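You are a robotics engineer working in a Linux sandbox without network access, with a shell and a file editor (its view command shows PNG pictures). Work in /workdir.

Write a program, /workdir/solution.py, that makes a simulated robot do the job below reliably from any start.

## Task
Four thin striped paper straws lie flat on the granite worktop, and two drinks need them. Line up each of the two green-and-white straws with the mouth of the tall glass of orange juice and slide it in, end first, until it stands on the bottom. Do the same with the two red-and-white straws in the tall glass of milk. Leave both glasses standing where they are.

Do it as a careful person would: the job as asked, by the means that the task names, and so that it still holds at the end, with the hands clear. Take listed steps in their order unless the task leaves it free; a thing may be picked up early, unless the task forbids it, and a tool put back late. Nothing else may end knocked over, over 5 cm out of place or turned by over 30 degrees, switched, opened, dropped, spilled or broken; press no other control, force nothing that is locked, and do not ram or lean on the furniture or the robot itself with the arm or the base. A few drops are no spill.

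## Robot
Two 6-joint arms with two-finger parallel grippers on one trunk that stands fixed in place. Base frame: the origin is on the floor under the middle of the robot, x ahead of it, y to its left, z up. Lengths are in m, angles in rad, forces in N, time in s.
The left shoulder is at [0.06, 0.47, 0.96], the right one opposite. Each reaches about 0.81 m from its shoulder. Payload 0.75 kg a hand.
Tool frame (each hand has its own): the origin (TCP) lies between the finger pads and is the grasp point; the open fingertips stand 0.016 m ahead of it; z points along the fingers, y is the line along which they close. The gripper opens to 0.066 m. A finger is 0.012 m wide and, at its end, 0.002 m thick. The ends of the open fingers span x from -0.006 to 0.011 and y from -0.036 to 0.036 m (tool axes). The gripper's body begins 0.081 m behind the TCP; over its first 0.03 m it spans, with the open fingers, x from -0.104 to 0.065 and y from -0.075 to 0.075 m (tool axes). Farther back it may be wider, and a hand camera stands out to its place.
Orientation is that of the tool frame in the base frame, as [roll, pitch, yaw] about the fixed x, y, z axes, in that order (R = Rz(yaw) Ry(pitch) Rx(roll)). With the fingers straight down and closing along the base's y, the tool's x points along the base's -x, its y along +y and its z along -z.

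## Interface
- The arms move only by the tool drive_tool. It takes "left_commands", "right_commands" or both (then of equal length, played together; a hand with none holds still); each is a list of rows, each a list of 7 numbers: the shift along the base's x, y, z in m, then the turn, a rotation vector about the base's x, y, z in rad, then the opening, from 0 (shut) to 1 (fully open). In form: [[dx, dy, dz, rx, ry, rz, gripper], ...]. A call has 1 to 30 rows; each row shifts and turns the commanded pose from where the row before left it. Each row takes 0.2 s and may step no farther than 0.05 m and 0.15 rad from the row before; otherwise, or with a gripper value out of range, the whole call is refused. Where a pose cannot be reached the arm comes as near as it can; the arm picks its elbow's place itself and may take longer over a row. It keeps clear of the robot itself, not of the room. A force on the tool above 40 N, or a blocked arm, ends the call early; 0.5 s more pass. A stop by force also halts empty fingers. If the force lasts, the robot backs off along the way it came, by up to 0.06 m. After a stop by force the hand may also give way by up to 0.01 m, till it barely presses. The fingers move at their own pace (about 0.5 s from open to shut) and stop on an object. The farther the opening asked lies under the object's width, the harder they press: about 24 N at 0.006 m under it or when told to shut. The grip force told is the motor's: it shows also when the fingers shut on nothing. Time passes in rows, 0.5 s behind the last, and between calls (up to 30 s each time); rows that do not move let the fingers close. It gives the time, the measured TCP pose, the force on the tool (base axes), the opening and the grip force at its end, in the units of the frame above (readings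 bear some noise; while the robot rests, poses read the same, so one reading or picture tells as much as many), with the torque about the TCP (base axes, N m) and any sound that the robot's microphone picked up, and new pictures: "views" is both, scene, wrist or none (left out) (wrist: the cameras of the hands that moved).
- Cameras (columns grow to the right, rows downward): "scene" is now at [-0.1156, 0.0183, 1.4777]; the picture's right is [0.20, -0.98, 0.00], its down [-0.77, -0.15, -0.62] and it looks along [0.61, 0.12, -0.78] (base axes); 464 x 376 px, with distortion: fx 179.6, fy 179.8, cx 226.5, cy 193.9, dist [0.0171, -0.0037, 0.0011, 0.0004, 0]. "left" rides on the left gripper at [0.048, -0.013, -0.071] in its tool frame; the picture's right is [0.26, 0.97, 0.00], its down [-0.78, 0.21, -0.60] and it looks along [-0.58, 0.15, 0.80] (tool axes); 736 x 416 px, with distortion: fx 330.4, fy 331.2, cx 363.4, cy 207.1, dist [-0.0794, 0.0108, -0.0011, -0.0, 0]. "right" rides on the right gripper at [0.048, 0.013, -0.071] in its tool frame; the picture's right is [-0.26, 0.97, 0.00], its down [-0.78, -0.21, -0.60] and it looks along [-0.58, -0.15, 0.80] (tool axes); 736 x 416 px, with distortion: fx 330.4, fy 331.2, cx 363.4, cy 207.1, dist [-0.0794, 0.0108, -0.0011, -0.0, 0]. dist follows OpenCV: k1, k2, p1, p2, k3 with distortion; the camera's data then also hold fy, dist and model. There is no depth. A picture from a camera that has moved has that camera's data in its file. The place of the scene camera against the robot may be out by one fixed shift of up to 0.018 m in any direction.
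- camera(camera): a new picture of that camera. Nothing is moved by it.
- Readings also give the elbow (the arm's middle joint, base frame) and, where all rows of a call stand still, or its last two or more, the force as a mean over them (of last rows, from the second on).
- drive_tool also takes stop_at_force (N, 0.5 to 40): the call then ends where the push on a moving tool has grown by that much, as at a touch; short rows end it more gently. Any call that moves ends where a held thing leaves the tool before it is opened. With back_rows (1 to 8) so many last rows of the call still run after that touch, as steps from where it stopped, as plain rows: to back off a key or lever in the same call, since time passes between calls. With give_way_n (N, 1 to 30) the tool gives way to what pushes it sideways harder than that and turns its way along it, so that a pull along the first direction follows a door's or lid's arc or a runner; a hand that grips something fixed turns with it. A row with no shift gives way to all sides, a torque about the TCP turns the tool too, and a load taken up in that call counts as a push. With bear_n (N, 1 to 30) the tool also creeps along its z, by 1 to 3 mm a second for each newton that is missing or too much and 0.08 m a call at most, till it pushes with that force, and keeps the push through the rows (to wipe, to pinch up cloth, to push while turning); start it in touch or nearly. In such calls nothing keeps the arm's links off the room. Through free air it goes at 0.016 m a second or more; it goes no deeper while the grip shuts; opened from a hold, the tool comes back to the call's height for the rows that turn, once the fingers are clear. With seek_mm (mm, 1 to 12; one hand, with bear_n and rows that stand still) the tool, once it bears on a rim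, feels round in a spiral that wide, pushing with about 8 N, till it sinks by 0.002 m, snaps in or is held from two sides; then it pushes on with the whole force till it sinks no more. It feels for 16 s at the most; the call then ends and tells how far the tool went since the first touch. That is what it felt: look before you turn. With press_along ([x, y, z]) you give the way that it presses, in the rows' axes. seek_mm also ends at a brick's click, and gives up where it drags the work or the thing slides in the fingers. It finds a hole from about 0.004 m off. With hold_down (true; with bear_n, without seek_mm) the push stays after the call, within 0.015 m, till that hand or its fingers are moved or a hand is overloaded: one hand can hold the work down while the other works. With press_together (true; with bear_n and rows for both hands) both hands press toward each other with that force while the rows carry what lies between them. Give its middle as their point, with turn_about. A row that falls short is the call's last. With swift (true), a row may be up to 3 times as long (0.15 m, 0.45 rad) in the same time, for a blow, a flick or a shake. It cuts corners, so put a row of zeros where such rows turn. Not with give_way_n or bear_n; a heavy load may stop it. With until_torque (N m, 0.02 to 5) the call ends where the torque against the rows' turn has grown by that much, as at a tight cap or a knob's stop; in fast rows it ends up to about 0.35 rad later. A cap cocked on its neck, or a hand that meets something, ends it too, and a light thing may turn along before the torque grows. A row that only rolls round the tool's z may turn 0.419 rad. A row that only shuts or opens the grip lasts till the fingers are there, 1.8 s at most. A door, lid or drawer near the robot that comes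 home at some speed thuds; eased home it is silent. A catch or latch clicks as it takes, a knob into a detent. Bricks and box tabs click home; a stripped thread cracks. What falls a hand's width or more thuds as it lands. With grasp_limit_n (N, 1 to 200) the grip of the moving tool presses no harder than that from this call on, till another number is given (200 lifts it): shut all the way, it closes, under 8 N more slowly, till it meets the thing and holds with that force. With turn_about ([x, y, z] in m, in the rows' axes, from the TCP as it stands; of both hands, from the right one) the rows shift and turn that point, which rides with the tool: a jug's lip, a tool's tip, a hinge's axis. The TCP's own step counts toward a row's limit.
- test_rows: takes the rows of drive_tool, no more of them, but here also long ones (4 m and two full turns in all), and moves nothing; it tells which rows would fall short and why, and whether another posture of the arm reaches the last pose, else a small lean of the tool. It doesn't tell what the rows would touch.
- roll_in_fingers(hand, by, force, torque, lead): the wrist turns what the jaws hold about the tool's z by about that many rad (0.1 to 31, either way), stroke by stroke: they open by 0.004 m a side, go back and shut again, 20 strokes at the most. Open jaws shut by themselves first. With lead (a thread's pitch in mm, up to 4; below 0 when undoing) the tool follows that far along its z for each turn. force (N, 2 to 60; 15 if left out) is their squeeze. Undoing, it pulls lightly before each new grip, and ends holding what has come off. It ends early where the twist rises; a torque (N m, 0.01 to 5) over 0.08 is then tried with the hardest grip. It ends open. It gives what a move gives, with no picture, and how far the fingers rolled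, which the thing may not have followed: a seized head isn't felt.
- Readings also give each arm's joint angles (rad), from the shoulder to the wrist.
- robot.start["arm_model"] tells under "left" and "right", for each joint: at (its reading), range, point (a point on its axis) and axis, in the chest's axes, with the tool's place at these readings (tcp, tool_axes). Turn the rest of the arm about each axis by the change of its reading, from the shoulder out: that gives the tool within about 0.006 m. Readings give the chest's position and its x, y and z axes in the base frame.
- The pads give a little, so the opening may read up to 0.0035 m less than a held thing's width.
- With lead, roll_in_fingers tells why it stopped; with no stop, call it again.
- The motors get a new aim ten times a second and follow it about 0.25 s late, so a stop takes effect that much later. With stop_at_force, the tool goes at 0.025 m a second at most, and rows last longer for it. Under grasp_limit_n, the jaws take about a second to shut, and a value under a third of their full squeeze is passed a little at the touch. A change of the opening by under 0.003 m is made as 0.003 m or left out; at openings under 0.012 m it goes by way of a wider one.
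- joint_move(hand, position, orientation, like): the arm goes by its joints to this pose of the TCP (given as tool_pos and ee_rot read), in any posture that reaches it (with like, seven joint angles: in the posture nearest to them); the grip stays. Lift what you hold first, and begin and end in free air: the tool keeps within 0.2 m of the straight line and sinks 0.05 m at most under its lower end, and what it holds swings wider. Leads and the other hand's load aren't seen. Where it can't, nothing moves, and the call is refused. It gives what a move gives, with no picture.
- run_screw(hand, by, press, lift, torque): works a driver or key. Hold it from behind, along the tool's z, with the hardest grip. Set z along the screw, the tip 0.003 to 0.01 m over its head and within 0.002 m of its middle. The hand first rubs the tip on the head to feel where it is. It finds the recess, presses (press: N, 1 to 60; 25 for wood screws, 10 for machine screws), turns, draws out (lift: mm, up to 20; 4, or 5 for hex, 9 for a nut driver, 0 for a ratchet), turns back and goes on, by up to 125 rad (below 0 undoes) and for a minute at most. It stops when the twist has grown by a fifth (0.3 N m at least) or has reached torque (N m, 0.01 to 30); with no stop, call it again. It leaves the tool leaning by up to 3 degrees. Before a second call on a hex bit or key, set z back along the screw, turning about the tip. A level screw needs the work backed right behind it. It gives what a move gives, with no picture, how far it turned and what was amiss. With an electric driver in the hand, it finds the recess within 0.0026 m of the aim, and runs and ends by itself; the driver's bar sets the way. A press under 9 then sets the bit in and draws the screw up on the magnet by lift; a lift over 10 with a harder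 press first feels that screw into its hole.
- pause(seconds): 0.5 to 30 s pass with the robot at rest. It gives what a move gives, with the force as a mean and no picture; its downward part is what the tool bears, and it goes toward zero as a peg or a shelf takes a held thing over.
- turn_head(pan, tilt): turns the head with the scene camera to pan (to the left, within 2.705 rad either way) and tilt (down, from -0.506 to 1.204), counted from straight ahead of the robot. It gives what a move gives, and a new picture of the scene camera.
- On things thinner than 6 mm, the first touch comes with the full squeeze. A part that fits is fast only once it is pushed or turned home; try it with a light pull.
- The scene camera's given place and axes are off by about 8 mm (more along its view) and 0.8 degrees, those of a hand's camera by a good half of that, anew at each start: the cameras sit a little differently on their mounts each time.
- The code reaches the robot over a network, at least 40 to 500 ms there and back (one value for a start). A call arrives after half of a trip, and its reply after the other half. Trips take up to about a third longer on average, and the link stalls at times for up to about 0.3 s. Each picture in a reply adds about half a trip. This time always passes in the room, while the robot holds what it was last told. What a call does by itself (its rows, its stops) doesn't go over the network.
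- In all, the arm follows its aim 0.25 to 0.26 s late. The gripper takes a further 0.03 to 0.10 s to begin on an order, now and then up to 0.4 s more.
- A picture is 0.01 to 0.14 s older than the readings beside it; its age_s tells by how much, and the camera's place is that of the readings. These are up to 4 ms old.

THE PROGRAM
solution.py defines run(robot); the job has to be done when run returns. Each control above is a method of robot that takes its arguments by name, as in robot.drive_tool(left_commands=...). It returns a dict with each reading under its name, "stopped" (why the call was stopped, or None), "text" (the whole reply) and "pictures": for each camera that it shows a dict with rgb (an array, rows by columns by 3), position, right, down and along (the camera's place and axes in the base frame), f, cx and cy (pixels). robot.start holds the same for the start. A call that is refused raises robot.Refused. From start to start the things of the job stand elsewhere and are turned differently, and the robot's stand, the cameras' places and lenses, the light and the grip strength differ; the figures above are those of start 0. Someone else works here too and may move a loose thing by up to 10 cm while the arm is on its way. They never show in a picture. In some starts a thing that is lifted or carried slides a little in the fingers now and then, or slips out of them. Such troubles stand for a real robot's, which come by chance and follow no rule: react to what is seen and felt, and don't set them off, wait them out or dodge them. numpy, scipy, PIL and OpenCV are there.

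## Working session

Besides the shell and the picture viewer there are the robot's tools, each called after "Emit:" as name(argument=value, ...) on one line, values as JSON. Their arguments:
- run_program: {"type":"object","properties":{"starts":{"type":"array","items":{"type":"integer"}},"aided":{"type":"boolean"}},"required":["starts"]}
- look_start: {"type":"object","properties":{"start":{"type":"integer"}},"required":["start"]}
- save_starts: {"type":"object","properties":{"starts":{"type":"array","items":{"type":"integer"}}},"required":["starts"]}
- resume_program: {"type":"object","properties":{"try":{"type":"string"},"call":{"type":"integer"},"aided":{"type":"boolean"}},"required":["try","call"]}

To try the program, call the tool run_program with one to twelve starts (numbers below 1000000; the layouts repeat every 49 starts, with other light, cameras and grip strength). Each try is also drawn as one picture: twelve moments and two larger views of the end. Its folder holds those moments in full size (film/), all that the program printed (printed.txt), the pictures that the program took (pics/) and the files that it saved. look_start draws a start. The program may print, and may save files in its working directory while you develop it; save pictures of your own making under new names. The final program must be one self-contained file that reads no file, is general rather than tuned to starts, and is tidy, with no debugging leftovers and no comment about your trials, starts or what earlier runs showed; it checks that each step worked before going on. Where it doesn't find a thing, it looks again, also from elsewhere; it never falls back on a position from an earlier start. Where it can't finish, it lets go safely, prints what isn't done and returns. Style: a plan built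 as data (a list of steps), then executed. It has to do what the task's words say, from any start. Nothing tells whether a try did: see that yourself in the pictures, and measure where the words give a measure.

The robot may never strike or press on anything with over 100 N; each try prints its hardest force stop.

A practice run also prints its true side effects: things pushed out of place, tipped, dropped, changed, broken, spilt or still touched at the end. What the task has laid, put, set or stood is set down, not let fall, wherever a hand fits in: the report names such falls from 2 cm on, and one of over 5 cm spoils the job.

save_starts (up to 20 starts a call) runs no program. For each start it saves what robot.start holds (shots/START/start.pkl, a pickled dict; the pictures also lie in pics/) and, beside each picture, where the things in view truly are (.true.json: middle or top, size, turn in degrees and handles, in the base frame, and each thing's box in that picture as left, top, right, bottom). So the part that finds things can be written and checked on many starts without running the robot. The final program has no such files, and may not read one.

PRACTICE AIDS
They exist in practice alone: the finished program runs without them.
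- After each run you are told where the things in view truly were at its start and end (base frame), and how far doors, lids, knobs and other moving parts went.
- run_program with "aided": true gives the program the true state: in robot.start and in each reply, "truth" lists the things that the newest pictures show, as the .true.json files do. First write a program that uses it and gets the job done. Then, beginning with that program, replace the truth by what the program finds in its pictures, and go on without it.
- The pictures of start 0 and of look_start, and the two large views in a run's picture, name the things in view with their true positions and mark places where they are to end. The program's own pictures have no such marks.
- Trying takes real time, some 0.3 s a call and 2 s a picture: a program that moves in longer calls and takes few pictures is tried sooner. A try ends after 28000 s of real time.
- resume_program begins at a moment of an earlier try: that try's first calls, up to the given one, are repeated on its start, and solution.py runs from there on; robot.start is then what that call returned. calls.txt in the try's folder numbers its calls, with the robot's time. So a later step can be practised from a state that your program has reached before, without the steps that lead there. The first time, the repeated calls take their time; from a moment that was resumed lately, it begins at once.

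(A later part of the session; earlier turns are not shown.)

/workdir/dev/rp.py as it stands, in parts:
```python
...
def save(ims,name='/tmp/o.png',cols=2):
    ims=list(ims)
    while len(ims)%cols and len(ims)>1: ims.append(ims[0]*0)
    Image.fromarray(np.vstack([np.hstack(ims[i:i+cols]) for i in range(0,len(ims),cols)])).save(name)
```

View /workdir/runs/050_start432/film.png

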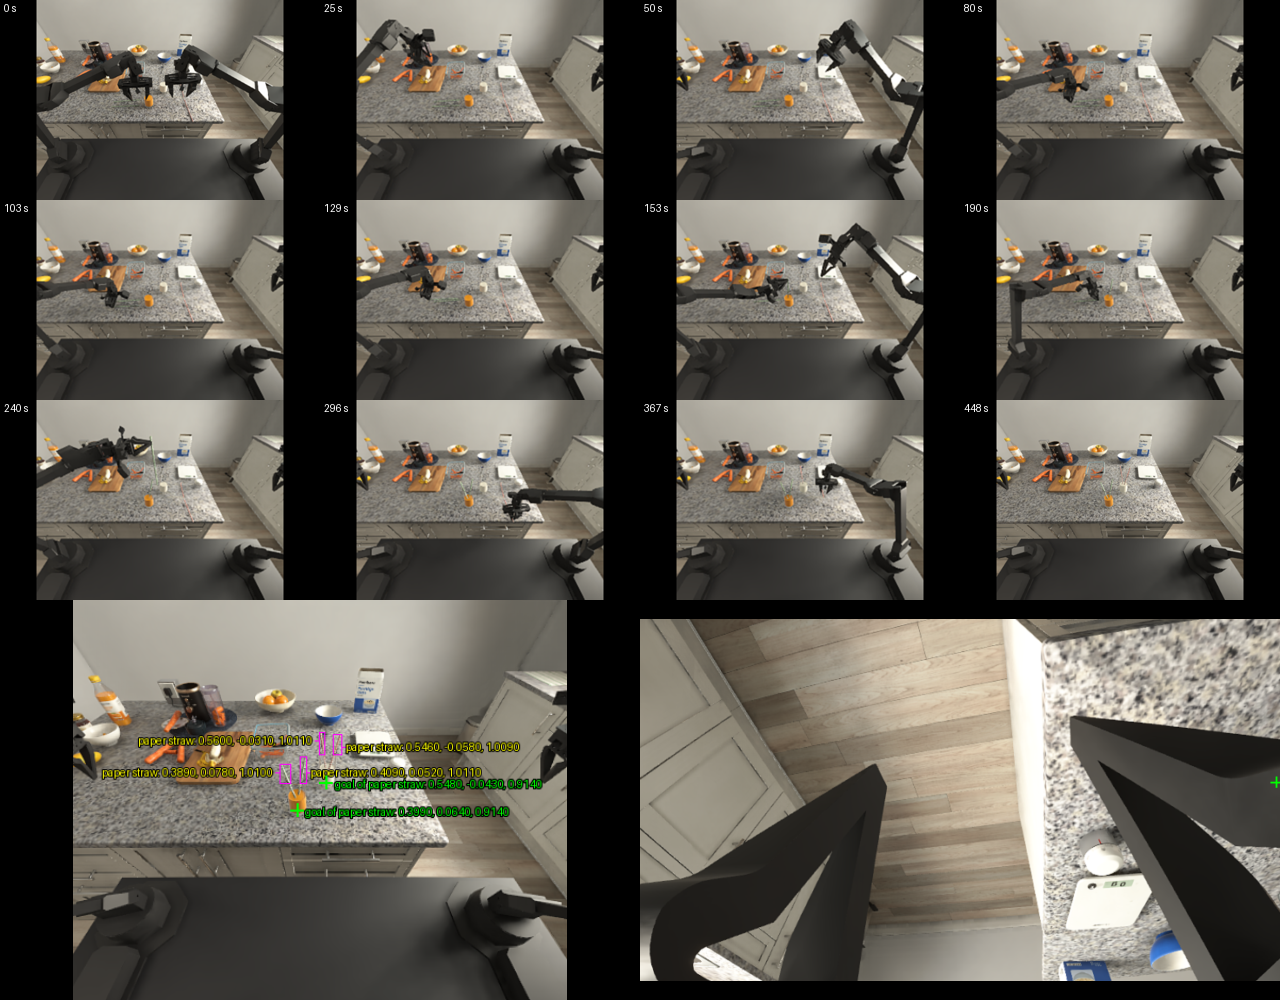

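```bash
cd /workdir && ls runs/050_start424/pics | tail -8 && cat > dev/endshots.py <<'E'
import sys, glob
from PIL import Image, ImageDraw
dirs = sorted(glob.glob('runs/%s_start*' % sys.argv[1]))
W, H = 368, 208
sheet = Image.new('RGB', (W * 4, H * ((len(dirs) + 1) // 2)))
for k, d in enumerate(dirs):
    pics = sorted(glob.glob(d + '/pics/*.png'))[-4:]
    for j, p in enumerate((pics[0], pics[3])):
        im = Image.open(p).convert('RGB').crop((92, 30, 644, 342)).resize((W, H), Image.LANCZOS)
        ImageDraw.Draw(im).text((4, 4), d[-3:], fill=(255, 0, 255))
        sheet.paste(im, (W * (2 * (k % 2) + j), H * (k // 2)))
sheet.save('/tmp/ends.png')
E
python3 dev/endshots.py 050
```

```text
301_left.json
301_left.png
303_right.json
303_right.png
305_left.json
305_left.png
307_right.json
307_right.png
```

View /tmp/ends.png

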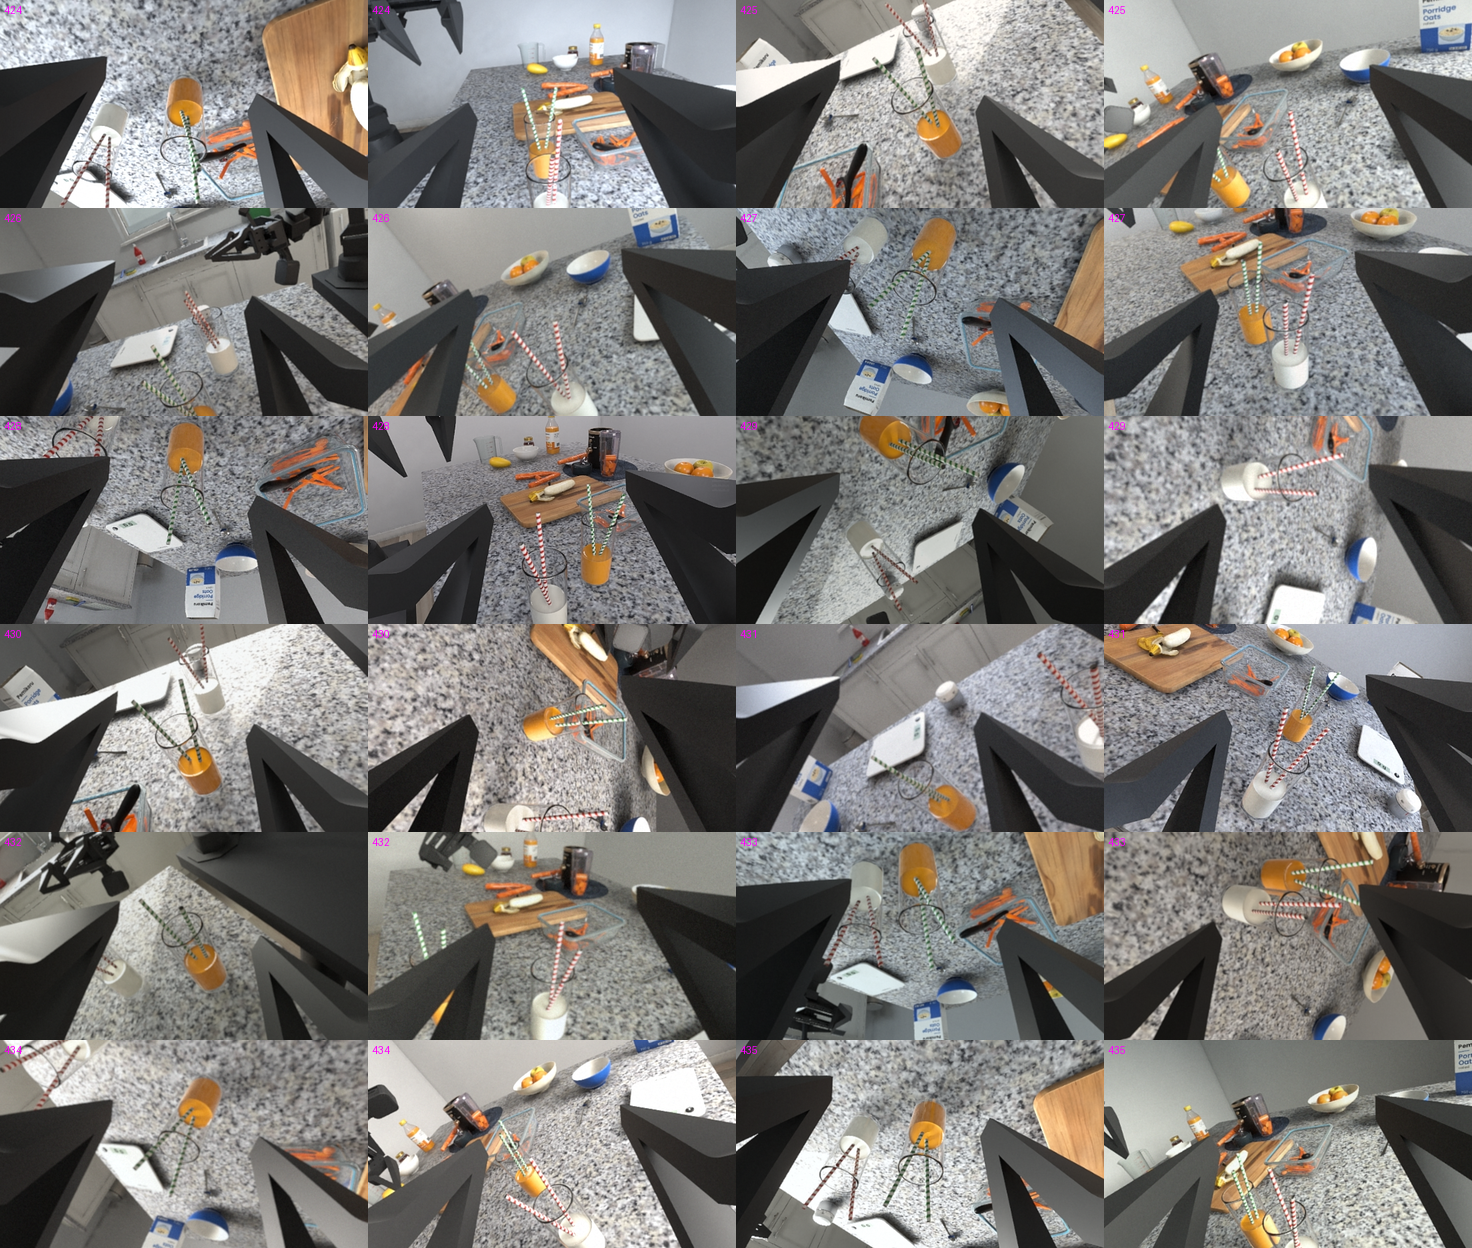

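Emit:
run_program(starts=[436,437,438,439,440,441,442,443,444,445,446,447])

```text
start 436: the program ran to its end; ended at 424 s after 298 calls; force stops 0; side effects: none; picture: runs/051_start436/film.png
truly, at the start (base frame, m): paper straw middle [0.55, 0.25, 0.903], turned -90.0 degrees; glass top [0.595, 0.09, 0.914], turned 94.0 degrees; paper straw middle [0.507, 0.196, 0.903], turned -81.0 degrees; paper straw middle [0.419, -0.093, 0.903], turned 17.0 degrees; glass top [0.52, -0.003, 0.914], turned -175.0 degrees; paper straw middle [0.463, -0.267, 0.903], turned 44.0 degrees; tall glass middle [0.52, -0.003, 0.975], turned -175.0 degrees; tall glass middle [0.595, 0.09, 0.975], turned 94.0 degrees; top island storage unit drawer middle [0.552, -0.12, 0.78], slid to 0.0 (shut 0.0, open 0.475)
truly, at the end (base frame, m): paper straw middle [0.585, 0.08, 1.01], turned 65.0 degrees; glass top [0.595, 0.09, 0.914], turned 94.0 degrees; paper straw middle [0.61, 0.084, 1.011], turned 168.0 degrees; paper straw middle [0.507, -0.015, 1.011], turned 5.0 degrees; glass top [0.52, -0.003, 0.914], turned -175.0 degrees; paper straw middle [0.528, 0.012, 1.011], turned -125.0 degrees
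truly, parts that move: top island storage unit drawer slides from 0 (shut) to 475 (open) mm: 0 at the start, 0 to 0 on the way, 0 at the end; dial turns from 0 (shut) to 355 (open) degrees: 0 at the start, 0 to 0 on the way, 0 at the end; kitchen scale tare button slides from 0 (shut) to 2 (open) mm: -0 at the start, -0 to -0 on the way, -0 at the end; peeler swivel turns from -30 (shut) to 30 (open) degrees: 18.7 at the start, 18.7 to 18.7 on the way, 18.7 at the end; second island storage unit drawer slides from 0 (shut) to 475 (open) mm: 0 at the start, 0 to 0 on the way, 0 at the end

start 437: the program ran to its end; ended at 434 s after 334 calls; force stops 0; side effects: none; picture: runs/051_start437/film.png
truly, at the start (base frame, m): paper straw middle [0.439, 0.374, 0.903], turned 131.0 degrees; glass top [0.489, 0.227, 0.914], turned -179.0 degrees; paper straw middle [0.382, 0.142, 0.903], turned 100.0 degrees; paper straw middle [0.338, -0.101, 0.903], turned 100.0 degrees; glass top [0.584, 0.045, 0.914], turned -27.0 degrees; paper straw middle [0.449, -0.3, 0.903], turned -131.0 degrees; tall glass middle [0.489, 0.227, 0.975], turned -179.0 degrees; tall glass middle [0.584, 0.045, 0.975], turned -27.0 degrees; top island storage unit drawer middle [0.502, -0.12, 0.78], slid to 0.0 (shut 0.0, open 0.475); dial middle [0.61, -0.33, 0.948], turned to 0.0 degrees (shut 0.0, open 355.0)
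truly, at the end (base frame, m): paper straw middle [0.479, 0.215, 1.01], turned -104.0 degrees; glass top [0.489, 0.227, 0.914], turned -179.0 degrees; paper straw middle [0.505, 0.222, 1.011], turned 173.0 degrees; paper straw middle [0.587, 0.061, 1.01], turned -116.0 degrees; glass top [0.584, 0.045, 0.914], turned -27.0 degrees; paper straw middle [0.575, 0.03, 1.011], turned 35.0 degrees; tall glass middle [0.489, 0.227, 0.975], turned -179.0 degrees
truly, parts that move: top island storage unit drawer slides from 0 (shut) to 475 (open) mm: 0 at the start, 0 to 0 on the way, 0 at the end; dial turns from 0 (shut) to 355 (open) degrees: 0 at the start, 0 to 0 on the way, 0 at the end; kitchen scale tare button slides from 0 (shut) to 2 (open) mm: -0 at the start, -0 to -0 on the way, -0 at the end; second island storage unit drawer slides from 0 (shut) to 475 (open) mm: 0 at the start, 0 to 0 on the way, 0 at the end; left island crockery cupboard door turns from 0 (shut) to 108 (open) degrees: 0 at the start, 0 to 0 on the way, 0 at the end; peeler swivel turns from -30 (shut) to 30 (open) degrees: 18.7 at the start, 18.7 to 18.7 on the way, 18.7 at the end; third island storage unit drawer slides from 0 (shut) to 475 (open) mm: 0 at the start, 0 to 0 on the way, 0 at the end

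start 438: the program ran to its end; ended at 391 s after 274 calls; force stops 0; side effects: none; picture: runs/051_start438/film.png
truly, at the start (base frame, m): paper straw middle [0.48, 0.116, 0.903], turned 90.0 degrees; glass top [0.602, 0.056, 0.914], turned 173.0 degrees; paper straw middle [0.345, 0.245, 0.903], turned 52.0 degrees; paper straw middle [0.322, -0.195, 0.903], turned -58.0 degrees; glass top [0.516, -0.033, 0.914], turned 171.0 degrees; paper straw middle [0.592, -0.232, 0.903], turned -178.0 degrees; tall glass middle [0.516, -0.033, 0.975], turned 171.0 degrees; tall glass middle [0.602, 0.056, 0.975], turned 173.0 degrees; top island storage unit drawer middle [0.502, -0.12, 0.78], slid to 0.0 (shut 0.0, open 0.475); dial middle [0.61, -0.33, 0.948], turned to 0.0 degrees (shut 0.0, open 355.0); kitchen timer middle [0.61, -0.33, 0.917], turned -80.0 degrees
truly, at the end (base frame, m): paper straw middle [0.586, 0.053, 1.01], turned -142.0 degrees; glass top [0.602, 0.056, 0.914], turned 173.0 degrees; paper straw middle [0.616, 0.047, 1.011], turned 161.0 degrees; paper straw middle [0.523, -0.018, 1.011], turned 54.0 degrees; glass top [0.516, -0.033, 0.914], turned 171.0 degrees; paper straw middle [0.505, -0.047, 1.011], turned -161.0 degrees
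truly, parts that move: top island storage unit drawer slides from 0 (shut) to 475 (open) mm: 0 at the start, 0 to 0 on the way, 0 at the end; dial turns from 0 (shut) to 355 (open) degrees: 0 at the start, 0 to 0 on the way, 0 at the end; kitchen scale tare button slides from 0 (shut) to 2 (open) mm: -0 at the start, -0 to -0 on the way, -0 at the end; right island crockery cupboard door turns from 0 (shut) to 108 (open) degrees: 0 at the start, 0 to 0 on the way, 0 at the end; peeler swivel turns from -30 (shut) to 30 (open) degrees: 18.7 at the start, 18.7 to 18.7 on the way, 18.7 at the end; second island storage unit drawer slides from 0 (shut) to 475 (open) mm: 0 at the start, 0 to 0 on the way, 0 at the end; third island storage unit drawer slides from 0 (shut) to 475 (open) mm: 0 at the start, 0 to 0 on the way, 0 at the end

start 439: the program ran to its end; ended at 466 s after 292 calls; force stops 0; side effects: none; picture: runs/051_start439/film.png
truly, at the start (base frame, m): paper straw middle [0.529, 0.355, 0.903], turned 103.0 degrees; glass top [0.68, 0.185, 0.914], turned 3.0 degrees; paper straw middle [0.392, 0.134, 0.903], turned -68.0 degrees; paper straw middle [0.41, -0.023, 0.903], turned 163.0 degrees; glass top [0.57, 0.074, 0.914], turned 158.0 degrees; paper straw middle [0.568, -0.203, 0.903], turned 8.0 degrees; tall glass middle [0.57, 0.074, 0.975], turned 158.0 degrees; top island storage unit drawer middle [0.552, -0.12, 0.78], slid to 0.0 (shut 0.0, open 0.475)
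truly, at the end (base frame, m): paper straw middle [0.691, 0.172, 1.011], turned 137.0 degrees; glass top [0.68, 0.185, 0.914], turned 3.0 degrees; paper straw middle [0.665, 0.19, 1.01], turned -174.0 degrees; paper straw middle [0.586, 0.077, 1.011], turned 9.0 degrees; glass top [0.57, 0.074, 0.914], turned 158.0 degrees; paper straw middle [0.559, 0.066, 1.008], turned 81.0 degrees
truly, parts that move: top island storage unit drawer slides from 0 (shut) to 475 (open) mm: 0 at the start, 0 to 0 on the way, 0 at the end; dial turns from 0 (shut) to 355 (open) degrees: 0 at the start, 0 to 0 on the way, 0 at the end; kitchen scale tare button slides from 0 (shut) to 2 (open) mm: -0 at the start, -0 to -0 on the way, -0 at the end; right island crockery cupboard door turns from 0 (shut) to 108 (open) degrees: 0 at the start, 0 to 0 on the way, 0 at the end; peeler swivel turns from -30 (shut) to 30 (open) degrees: 18.7 at the start, 18.7 to 18.7 on the way, 18.7 at the end; second island storage unit drawer slides from 0 (shut) to 475 (open) mm: 0 at the start, 0 to 0 on the way, 0 at the end; third island storage unit drawer slides from 0 (shut) to 475 (open) mm: 0 at the start, 0 to 0 on the way, 0 at the end
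stand green straw 1 in the juice: the straw is not where it was

start 440: the program ran to its end; ended at 511 s after 352 calls; force stops 0; side effects: none; picture: runs/051_start440/film.png
truly, at the start (base frame, m): paper straw middle [0.552, 0.19, 0.903], turned 23.0 degrees; glass top [0.526, 0.045, 0.914], turned -93.0 degrees; paper straw middle [0.356, 0.285, 0.903], turned -140.0 degrees; paper straw middle [0.437, 0.019, 0.903], turned -82.0 degrees; glass top [0.538, -0.115, 0.914], turned -5.0 degrees; paper straw middle [0.452, -0.276, 0.903], turned -120.0 degrees; tall glass middle [0.538, -0.115, 0.975], turned -5.0 degrees; tall glass middle [0.526, 0.045, 0.975], turned -93.0 degrees; top island storage unit drawer middle [0.502, -0.12, 0.78], slid to 0.0 (shut 0.0, open 0.475); dial middle [0.61, -0.33, 0.948], turned to 0.0 degrees (shut 0.0, open 355.0); top island utensil unit drawer middle [0.503, 0.98, 0.78], slid to 0.0 (shut 0.0, open 0.475); kitchen timer middle [0.61, -0.33, 0.917], turned -80.0 degrees
truly, at the end (base frame, m): paper straw middle [0.513, 0.038, 1.01], turned 50.0 degrees; glass top [0.526, 0.045, 0.914], turned -93.0 degrees; paper straw middle [0.539, 0.035, 1.01], turned -26.0 degrees; paper straw middle [0.521, -0.117, 1.01], turned -138.0 degrees; glass top [0.538, -0.115, 0.914], turned -5.0 degrees; paper straw middle [0.554, -0.119, 1.011], turned -5.0 degrees
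truly, parts that move: top island storage unit drawer slides from 0 (shut) to 475 (open) mm: 0 at the start, 0 to 0 on the way, 0 at the end; dial turns from 0 (shut) to 355 (open) degrees: 0 at the start, 0 to 0 on the way, 0 at the end; top island utensil unit drawer slides from 0 (shut) to 475 (open) mm: 0 at the start, 0 to 0 on the way, 0 at the end; kitchen scale tare button slides from 0 (shut) to 2 (open) mm: -0 at the start, -0 to -0 on the way, -0 at the end; right island crockery cupboard door turns from 0 (shut) to 108 (open) degrees: 0 at the start, 0 to 0 on the way, 0 at the end; second island storage unit drawer slides from 0 (shut) to 475 (open) mm: 0 at the start, 0 to 0 on the way, 0 at the end; third island storage unit drawer slides from 0 (shut) to 475 (open) mm: 0 at the start, 0 to 0 on the way, 0 at the end

start 441: the program ran to its end; ended at 449 s after 289 calls; force stops 0; side effects: none; picture: runs/051_start441/film.png
truly, at the start (base frame, m): paper straw middle [0.55, 0.25, 0.903], turned -90.0 degrees; glass top [0.612, 0.198, 0.914], turned 153.0 degrees; paper straw middle [0.458, 0.277, 0.903], turned 126.0 degrees; paper straw middle [0.355, -0.049, 0.903], turned -107.0 degrees; glass top [0.446, -0.035, 0.914], turned 24.0 degrees; paper straw middle [0.604, -0.235, 0.903], turned -162.0 degrees; tall glass middle [0.446, -0.035, 0.975], turned 24.0 degrees; tall glass middle [0.612, 0.198, 0.975], turned 153.0 degrees; top island storage unit drawer middle [0.552, -0.12, 0.78], slid to 0.0 (shut 0.0, open 0.475)
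truly, at the end (base frame, m): paper straw middle [0.596, 0.194, 1.01], turned 48.0 degrees; glass top [0.612, 0.198, 0.914], turned 153.0 degrees; paper straw middle [0.626, 0.191, 1.01], turned -14.0 degrees; paper straw middle [0.433, -0.043, 1.01], turned -176.0 degrees; glass top [0.446, -0.035, 0.914], turned 24.0 degrees; paper straw middle [0.45, -0.018, 1.011], turned 66.0 degrees
truly, parts that move: top island storage unit drawer slides from 0 (shut) to 475 (open) mm: 0 at the start, 0 to 0 on the way, 0 at the end; dial turns from 0 (shut) to 355 (open) degrees: 0 at the start, 0 to 0 on the way, 0 at the end; kitchen scale tare button slides from 0 (shut) to 2 (open) mm: -0 at the start, -0 to -0 on the way, -0 at the end; right island crockery cupboard door turns from 0 (shut) to 108 (open) degrees: 0 at the start, 0 to 0 on the way, 0 at the end; second island storage unit drawer slides from 0 (shut) to 475 (open) mm: 0 at the start, 0 to 0 on the way, 0 at the end; third island storage unit drawer slides from 0 (shut) to 475 (open) mm: 0 at the start, 0 to 0 on the way, 0 at the end

start 442: the program ran to its end; ended at 562 s after 397 calls; force stops 0; side effects: none; picture: runs/051_start442/film.png
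truly, at the start (base frame, m): paper straw middle [0.381, 0.133, 0.903], turned 173.0 degrees; glass top [0.554, 0.013, 0.914], turned -47.0 degrees; paper straw middle [0.327, 0.049, 0.903], turned -20.0 degrees; paper straw middle [0.374, -0.251, 0.903], turned -94.0 degrees; glass top [0.421, -0.053, 0.914], turned 67.0 degrees; paper straw middle [0.601, -0.175, 0.903], turned 84.0 degrees; tall glass middle [0.421, -0.053, 0.975], turned 67.0 degrees; tall glass middle [0.554, 0.013, 0.975], turned -47.0 degrees; dial middle [0.61, -0.38, 0.948], turned to 0.0 degrees (shut 0.0, open 355.0); top island storage unit drawer middle [0.502, -0.17, 0.78], slid to 0.0 (shut 0.0, open 0.475); kitchen timer middle [0.61, -0.38, 0.917], turned -80.0 degrees
truly, at the end (base frame, m): paper straw middle [0.54, 0.022, 1.01], turned 2.0 degrees; glass top [0.554, 0.013, 0.914], turned -47.0 degrees; paper straw middle [0.561, -0.002, 1.01], turned 120.0 degrees; paper straw middle [0.426, -0.037, 1.011], turned 66.0 degrees; glass top [0.421, -0.053, 0.914], turned 67.0 degrees; paper straw middle [0.407, -0.061, 1.01], turned -3.0 degrees
truly, parts that move: dial turns from 0 (shut) to 355 (open) degrees: 0 at the start, 0 to 0 on the way, 0 at the end; top island storage unit drawer slides from 0 (shut) to 475 (open) mm: 0 at the start, 0 to 0 on the way, 0 at the end; kitchen scale tare button slides from 0 (shut) to 2 (open) mm: -0 at the start, -0 to -0 on the way, -0 at the end; right island crockery cupboard door turns from 0 (shut) to 108 (open) degrees: 0 at the start, 0 to 0 on the way, 0 at the end; second island storage unit drawer slides from 0 (shut) to 475 (open) mm: 0 at the start, 0 to 0 on the way, 0 at the end; peeler swivel turns from -30 (shut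) to 30 (open) degrees: 18.7 at the start, 18.7 to 18.7 on the way, 18.7 at the end

start 443: the program ran to its end; ended at 532 s after 303 calls; force stops 0; side effects: none; picture: runs/051_start443/film.png
truly, at the start (base frame, m): paper straw middle [0.481, 0.298, 0.903], turned -108.0 degrees; glass top [0.552, 0.028, 0.914], turned 29.0 degrees; paper straw middle [0.328, 0.165, 0.903], turned -52.0 degrees; paper straw middle [0.446, -0.073, 0.903], turned -5.0 degrees; glass top [0.658, -0.063, 0.914], turned -34.0 degrees; paper straw middle [0.404, -0.177, 0.903], turned 7.0 degrees; tall glass middle [0.552, 0.028, 0.975], turned 29.0 degrees; top island storage unit drawer middle [0.502, -0.12, 0.78], slid to 0.0 (shut 0.0, open 0.475); tall glass middle [0.658, -0.063, 0.975], turned -34.0 degrees; dial middle [0.61, -0.33, 0.948], turned to 0.0 degrees (shut 0.0, open 355.0); kitchen timer middle [0.61, -0.33, 0.917], turned -80.0 degrees
truly, at the end (base frame, m): paper straw middle [0.56, 0.014, 1.01], turned -52.0 degrees; glass top [0.552, 0.028, 0.914], turned 29.0 degrees; paper straw middle [0.541, 0.024, 1.008], turned 35.0 degrees; paper straw middle [0.667, -0.048, 1.011], turned -126.0 degrees; glass top [0.658, -0.063, 0.914], turned -34.0 degrees; paper straw middle [0.648, -0.075, 1.009], turned 93.0 degrees
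truly, parts that move: top island storage unit drawer slides from 0 (shut) to 475 (open) mm: 0 at the start, 0 to 0 on the way, 0 at the end; dial turns from 0 (shut) to 355 (open) degrees: 0 at the start, 0 to 0 on the way, 0 at the end; kitchen scale tare button slides from 0 (shut) to 2 (open) mm: -0 at the start, -0 to -0 on the way, -0 at the end; right island crockery cupboard door turns from 0 (shut) to 108 (open) degrees: 0 at the start, 0 to 0 on the way, 0 at the end; second island storage unit drawer slides from 0 (shut) to 475 (open) mm: 0 at the start, 0 to 0 on the way, 0 at the end; third island storage unit drawer slides from 0 (shut) to 475 (open) mm: 0 at the start, 0 to 0 on the way, 0 at the end

start 444: the program ran to its end; ended at 459 s after 322 calls; force stops 0; side effects: none; picture: runs/051_start444/film.png
truly, at the start (base frame, m): paper straw middle [0.55, 0.31, 0.903], turned -9.0 degrees; glass top [0.522, 0.046, 0.914], turned 34.0 degrees; paper straw middle [0.531, 0.196, 0.903], turned 150.0 degrees; paper straw middle [0.341, -0.025, 0.903], turned 85.0 degrees; paper straw middle [0.459, -0.208, 0.903], turned 100.0 degrees; tall glass middle [0.522, 0.046, 0.975], turned 34.0 degrees; top island storage unit drawer middle [0.502, -0.07, 0.78], slid to 0.0 (shut 0.0, open 0.475); dial middle [0.61, -0.28, 0.948], turned to 0.0 degrees (shut 0.0, open 355.0); kitchen timer middle [0.61, -0.28, 0.917], turned -80.0 degrees; tall glass middle [0.634, 0.077, 0.975], turned 45.0 degrees
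truly, at the end (base frame, m): paper straw middle [0.513, 0.034, 1.01], turned 70.0 degrees; glass top [0.522, 0.046, 0.914], turned 34.0 degrees; paper straw middle [0.536, 0.037, 1.011], turned -17.0 degrees; paper straw middle [0.642, 0.062, 1.011], turned -54.0 degrees; paper straw middle [0.62, 0.088, 1.011], turned -1.0 degrees
truly, parts that move: top island storage unit drawer slides from 0 (shut) to 475 (open) mm: 0 at the start, 0 to 0 on the way, 0 at the end; dial turns from 0 (shut) to 355 (open) degrees: 0 at the start, 0 to 0 on the way, 0 at the end; kitchen scale tare button slides from 0 (shut) to 2 (open) mm: -0 at the start, -0 to -0 on the way, -0 at the end; peeler swivel turns from -30 (shut) to 30 (open) degrees: 18.7 at the start, 18.7 to 18.7 on the way, 18.7 at the end; second island storage unit drawer slides from 0 (shut) to 475 (open) mm: 0 at the start, 0 to 0 on the way, 0 at the end; third island storage unit drawer slides from 0 (shut) to 475 (open) mm: 0 at the start, 0 to 0 on the way, 0 at the end
stand red straw 2 in the milk: the straw does not go in as it was held

start 445: the program ran to its end; ended at 471 s after 322 calls; force stops 0; side effects: none; picture: runs/051_start445/film.png
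truly, at the start (base frame, m): paper straw middle [0.471, 0.28, 0.903], turned 60.0 degrees; glass top [0.666, 0.155, 0.914], turned 178.0 degrees; paper straw middle [0.463, -0.004, 0.903], turned 89.0 degrees; paper straw middle [0.389, -0.237, 0.903], turned 64.0 degrees; glass top [0.661, -0.041, 0.914], turned -59.0 degrees; paper straw middle [0.486, -0.319, 0.903], turned -96.0 degrees; tall glass middle [0.661, -0.041, 0.975], turned -59.0 degrees; top island utensil unit drawer middle [0.553, 0.93, 0.78], slid to 0.0 (shut 0.0, open 0.475); top island storage unit drawer middle [0.552, -0.17, 0.78], slid to 0.0 (shut 0.0, open 0.475)
truly, at the end (base frame, m): paper straw middle [0.682, 0.155, 1.01], turned -172.0 degrees; glass top [0.666, 0.155, 0.914], turned 178.0 degrees; paper straw middle [0.653, 0.146, 1.01], turned -112.0 degrees; paper straw middle [0.646, -0.049, 1.01], turned 73.0 degrees; glass top [0.661, -0.041, 0.914], turned -59.0 degrees; paper straw middle [0.673, -0.031, 1.011], turned -152.0 degrees
truly, parts that move: top island utensil unit drawer slides from 0 (shut) to 475 (open) mm: 0 at the start, 0 to 0 on the way, 0 at the end; top island storage unit drawer slides from 0 (shut) to 475 (open) mm: 0 at the start, 0 to 0 on the way, 0 at the end; dial turns from 0 (shut) to 355 (open) degrees: 0 at the start, 0 to 0 on the way, 0 at the end; kitchen scale tare button slides from 0 (shut) to 2 (open) mm: -0 at the start, -0 to -0 on the way, -0 at the end; right island crockery cupboard door turns from 0 (shut) to 108 (open) degrees: 0 at the start, 0 to 0 on the way, 0 at the end; peeler swivel turns from -30 (shut) to 30 (open) degrees: 18.7 at the start, 18.7 to 18.7 on the way, 18.7 at the end; second island storage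 unit drawer slides from 0 (shut) to 475 (open) mm: 0 at the start, 0 to 0 on the way, 0 at the end; third island storage unit drawer slides from 0 (shut) to 475 (open) mm: 0 at the start, 0 to 0 on the way, 0 at the end

start 446: the program ran to its end; ended at 466 s after 304 calls; force stops 1, the hardest at 40 N; side effects: none; picture: runs/051_start446/film.png
truly, at the start (base frame, m): paper straw middle [0.511, 0.3, 0.903], turned 88.0 degrees; glass top [0.634, 0.137, 0.914], turned -105.0 degrees; paper straw middle [0.38, 0.285, 0.903], turned -152.0 degrees; paper straw middle [0.342, -0.131, 0.903], turned 14.0 degrees; glass top [0.582, -0.053, 0.914], turned -103.0 degrees; paper straw middle [0.387, -0.017, 0.903], turned -149.0 degrees; tall glass middle [0.582, -0.053, 0.975], turned -103.0 degrees; tall glass middle [0.634, 0.137, 0.975], turned -105.0 degrees; top island storage unit drawer middle [0.502, -0.02, 0.78], slid to 0.0 (shut 0.0, open 0.475); dial middle [0.61, -0.23, 0.948], turned to 0.0 degrees (shut 0.0, open 355.0); kitchen timer middle [0.61, -0.23, 0.917], turned -80.0 degrees
truly, at the end (base frame, m): paper straw middle [0.646, 0.124, 1.011], turned 144.0 degrees; glass top [0.634, 0.137, 0.914], turned -105.0 degrees; paper straw middle [0.619, 0.145, 1.011], turned -175.0 degrees; paper straw middle [0.594, -0.04, 1.011], turned 40.0 degrees; glass top [0.582, -0.053, 0.914], turned -103.0 degrees; paper straw middle [0.568, -0.051, 1.009], turned -42.0 degrees
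truly, parts that move: top island storage unit drawer slides from 0 (shut) to 475 (open) mm: 0 at the start, 0 to 0 on the way, 0 at the end; dial turns from 0 (shut) to 355 (open) degrees: 0 at the start, 0 to 0 on the way, 0 at the end; kitchen scale tare button slides from 0 (shut) to 2 (open) mm: -0 at the start, -0 to -0 on the way, -0 at the end; peeler swivel turns from -30 (shut) to 30 (open) degrees: 18.7 at the start, 18.7 to 18.7 on the way, 18.7 at the end; second island storage unit drawer slides from 0 (shut) to 475 (open) mm: 0 at the start, 0 to 0 on the way, 0 at the end; right island crockery cupboard door turns from 0 (shut) to 108 (open) degrees: 0 at the start, 0 to 0 on the way, 0 at the end
stand red straw 2 in the milk: the left arm stopped: stopped in row 4 (left hand): the force on the tool passed its limit at 40 N (the readings are from after the stop); the commanded pose is now the measured one

start 447: the program ran to its end; ended at 459 s after 326 calls; force stops 0; side effects: none; picture: runs/051_start447/film.png
truly, at the start (base frame, m): paper straw middle [0.439, 0.28, 0.903], turned -93.0 degrees; glass top [0.627, 0.049, 0.914], turned 113.0 degrees; paper straw middle [0.556, 0.269, 0.903], turned 85.0 degrees; paper straw middle [0.393, -0.106, 0.903], turned 58.0 degrees; glass top [0.604, -0.069, 0.914], turned 2.0 degrees; paper straw middle [0.515, -0.254, 0.903], turned -20.0 degrees; tall glass middle [0.604, -0.069, 0.975], turned 2.0 degrees; tall glass middle [0.627, 0.049, 0.975], turned 113.0 degrees; top island storage unit drawer middle [0.552, -0.12, 0.78], slid to 0.0 (shut 0.0, open 0.475)
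truly, at the end (base frame, m): paper straw middle [0.641, 0.042, 1.01], turned -18.0 degrees; glass top [0.627, 0.049, 0.914], turned 113.0 degrees; paper straw middle [0.61, 0.05, 1.01], turned 34.0 degrees; paper straw middle [0.61, -0.053, 1.011], turned -122.0 degrees; glass top [0.604, -0.069, 0.914], turned 2.0 degrees; paper straw middle [0.589, -0.076, 1.011], turned 6.0 degrees
truly, parts that move: top island storage unit drawer slides from 0 (shut) to 475 (open) mm: 0 at the start, 0 to 0 on the way, 0 at the end; dial turns from 0 (shut) to 355 (open) degrees: 0 at the start, 0 to 0 on the way, 0 at the end; kitchen scale tare button slides from 0 (shut) to 2 (open) mm: -0 at the start, -0 to -0 on the way, -0 at the end; second island storage unit drawer slides from 0 (shut) to 475 (open) mm: 0 at the start, 0 to 0 on the way, 0 at the end; right island crockery cupboard door turns from 0 (shut) to 108 (open) degrees: 0 at the start, 0 to 0 on the way, 0 at the end; peeler swivel turns from -30 (shut) to 30 (open) degrees: 18.7 at the start, 18.7 to 18.7 on the way, 18.7 at the end
```

```bash
cd /workdir && md5sum solution.py && python3 dev/endshots.py 051 && grep -n -i "force\|stopp" runs/051_start446/calls.txt | cut -c1-260 | head; echo; wc -l runs/051_start446/calls.txt; sed -n 1,5p runs/051_start446/calls.txt | cut -c1-300
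```

```text
9c44579890ae770c3e00e4dec1eb7f5b  solution.py

304 runs/051_start446/calls.txt
1 0.9 s joint_move
2 4.2 s drive_tool
3 5.1 s joint_move
4 11.0 s drive_tool
5 12.9 s drive_tool
```

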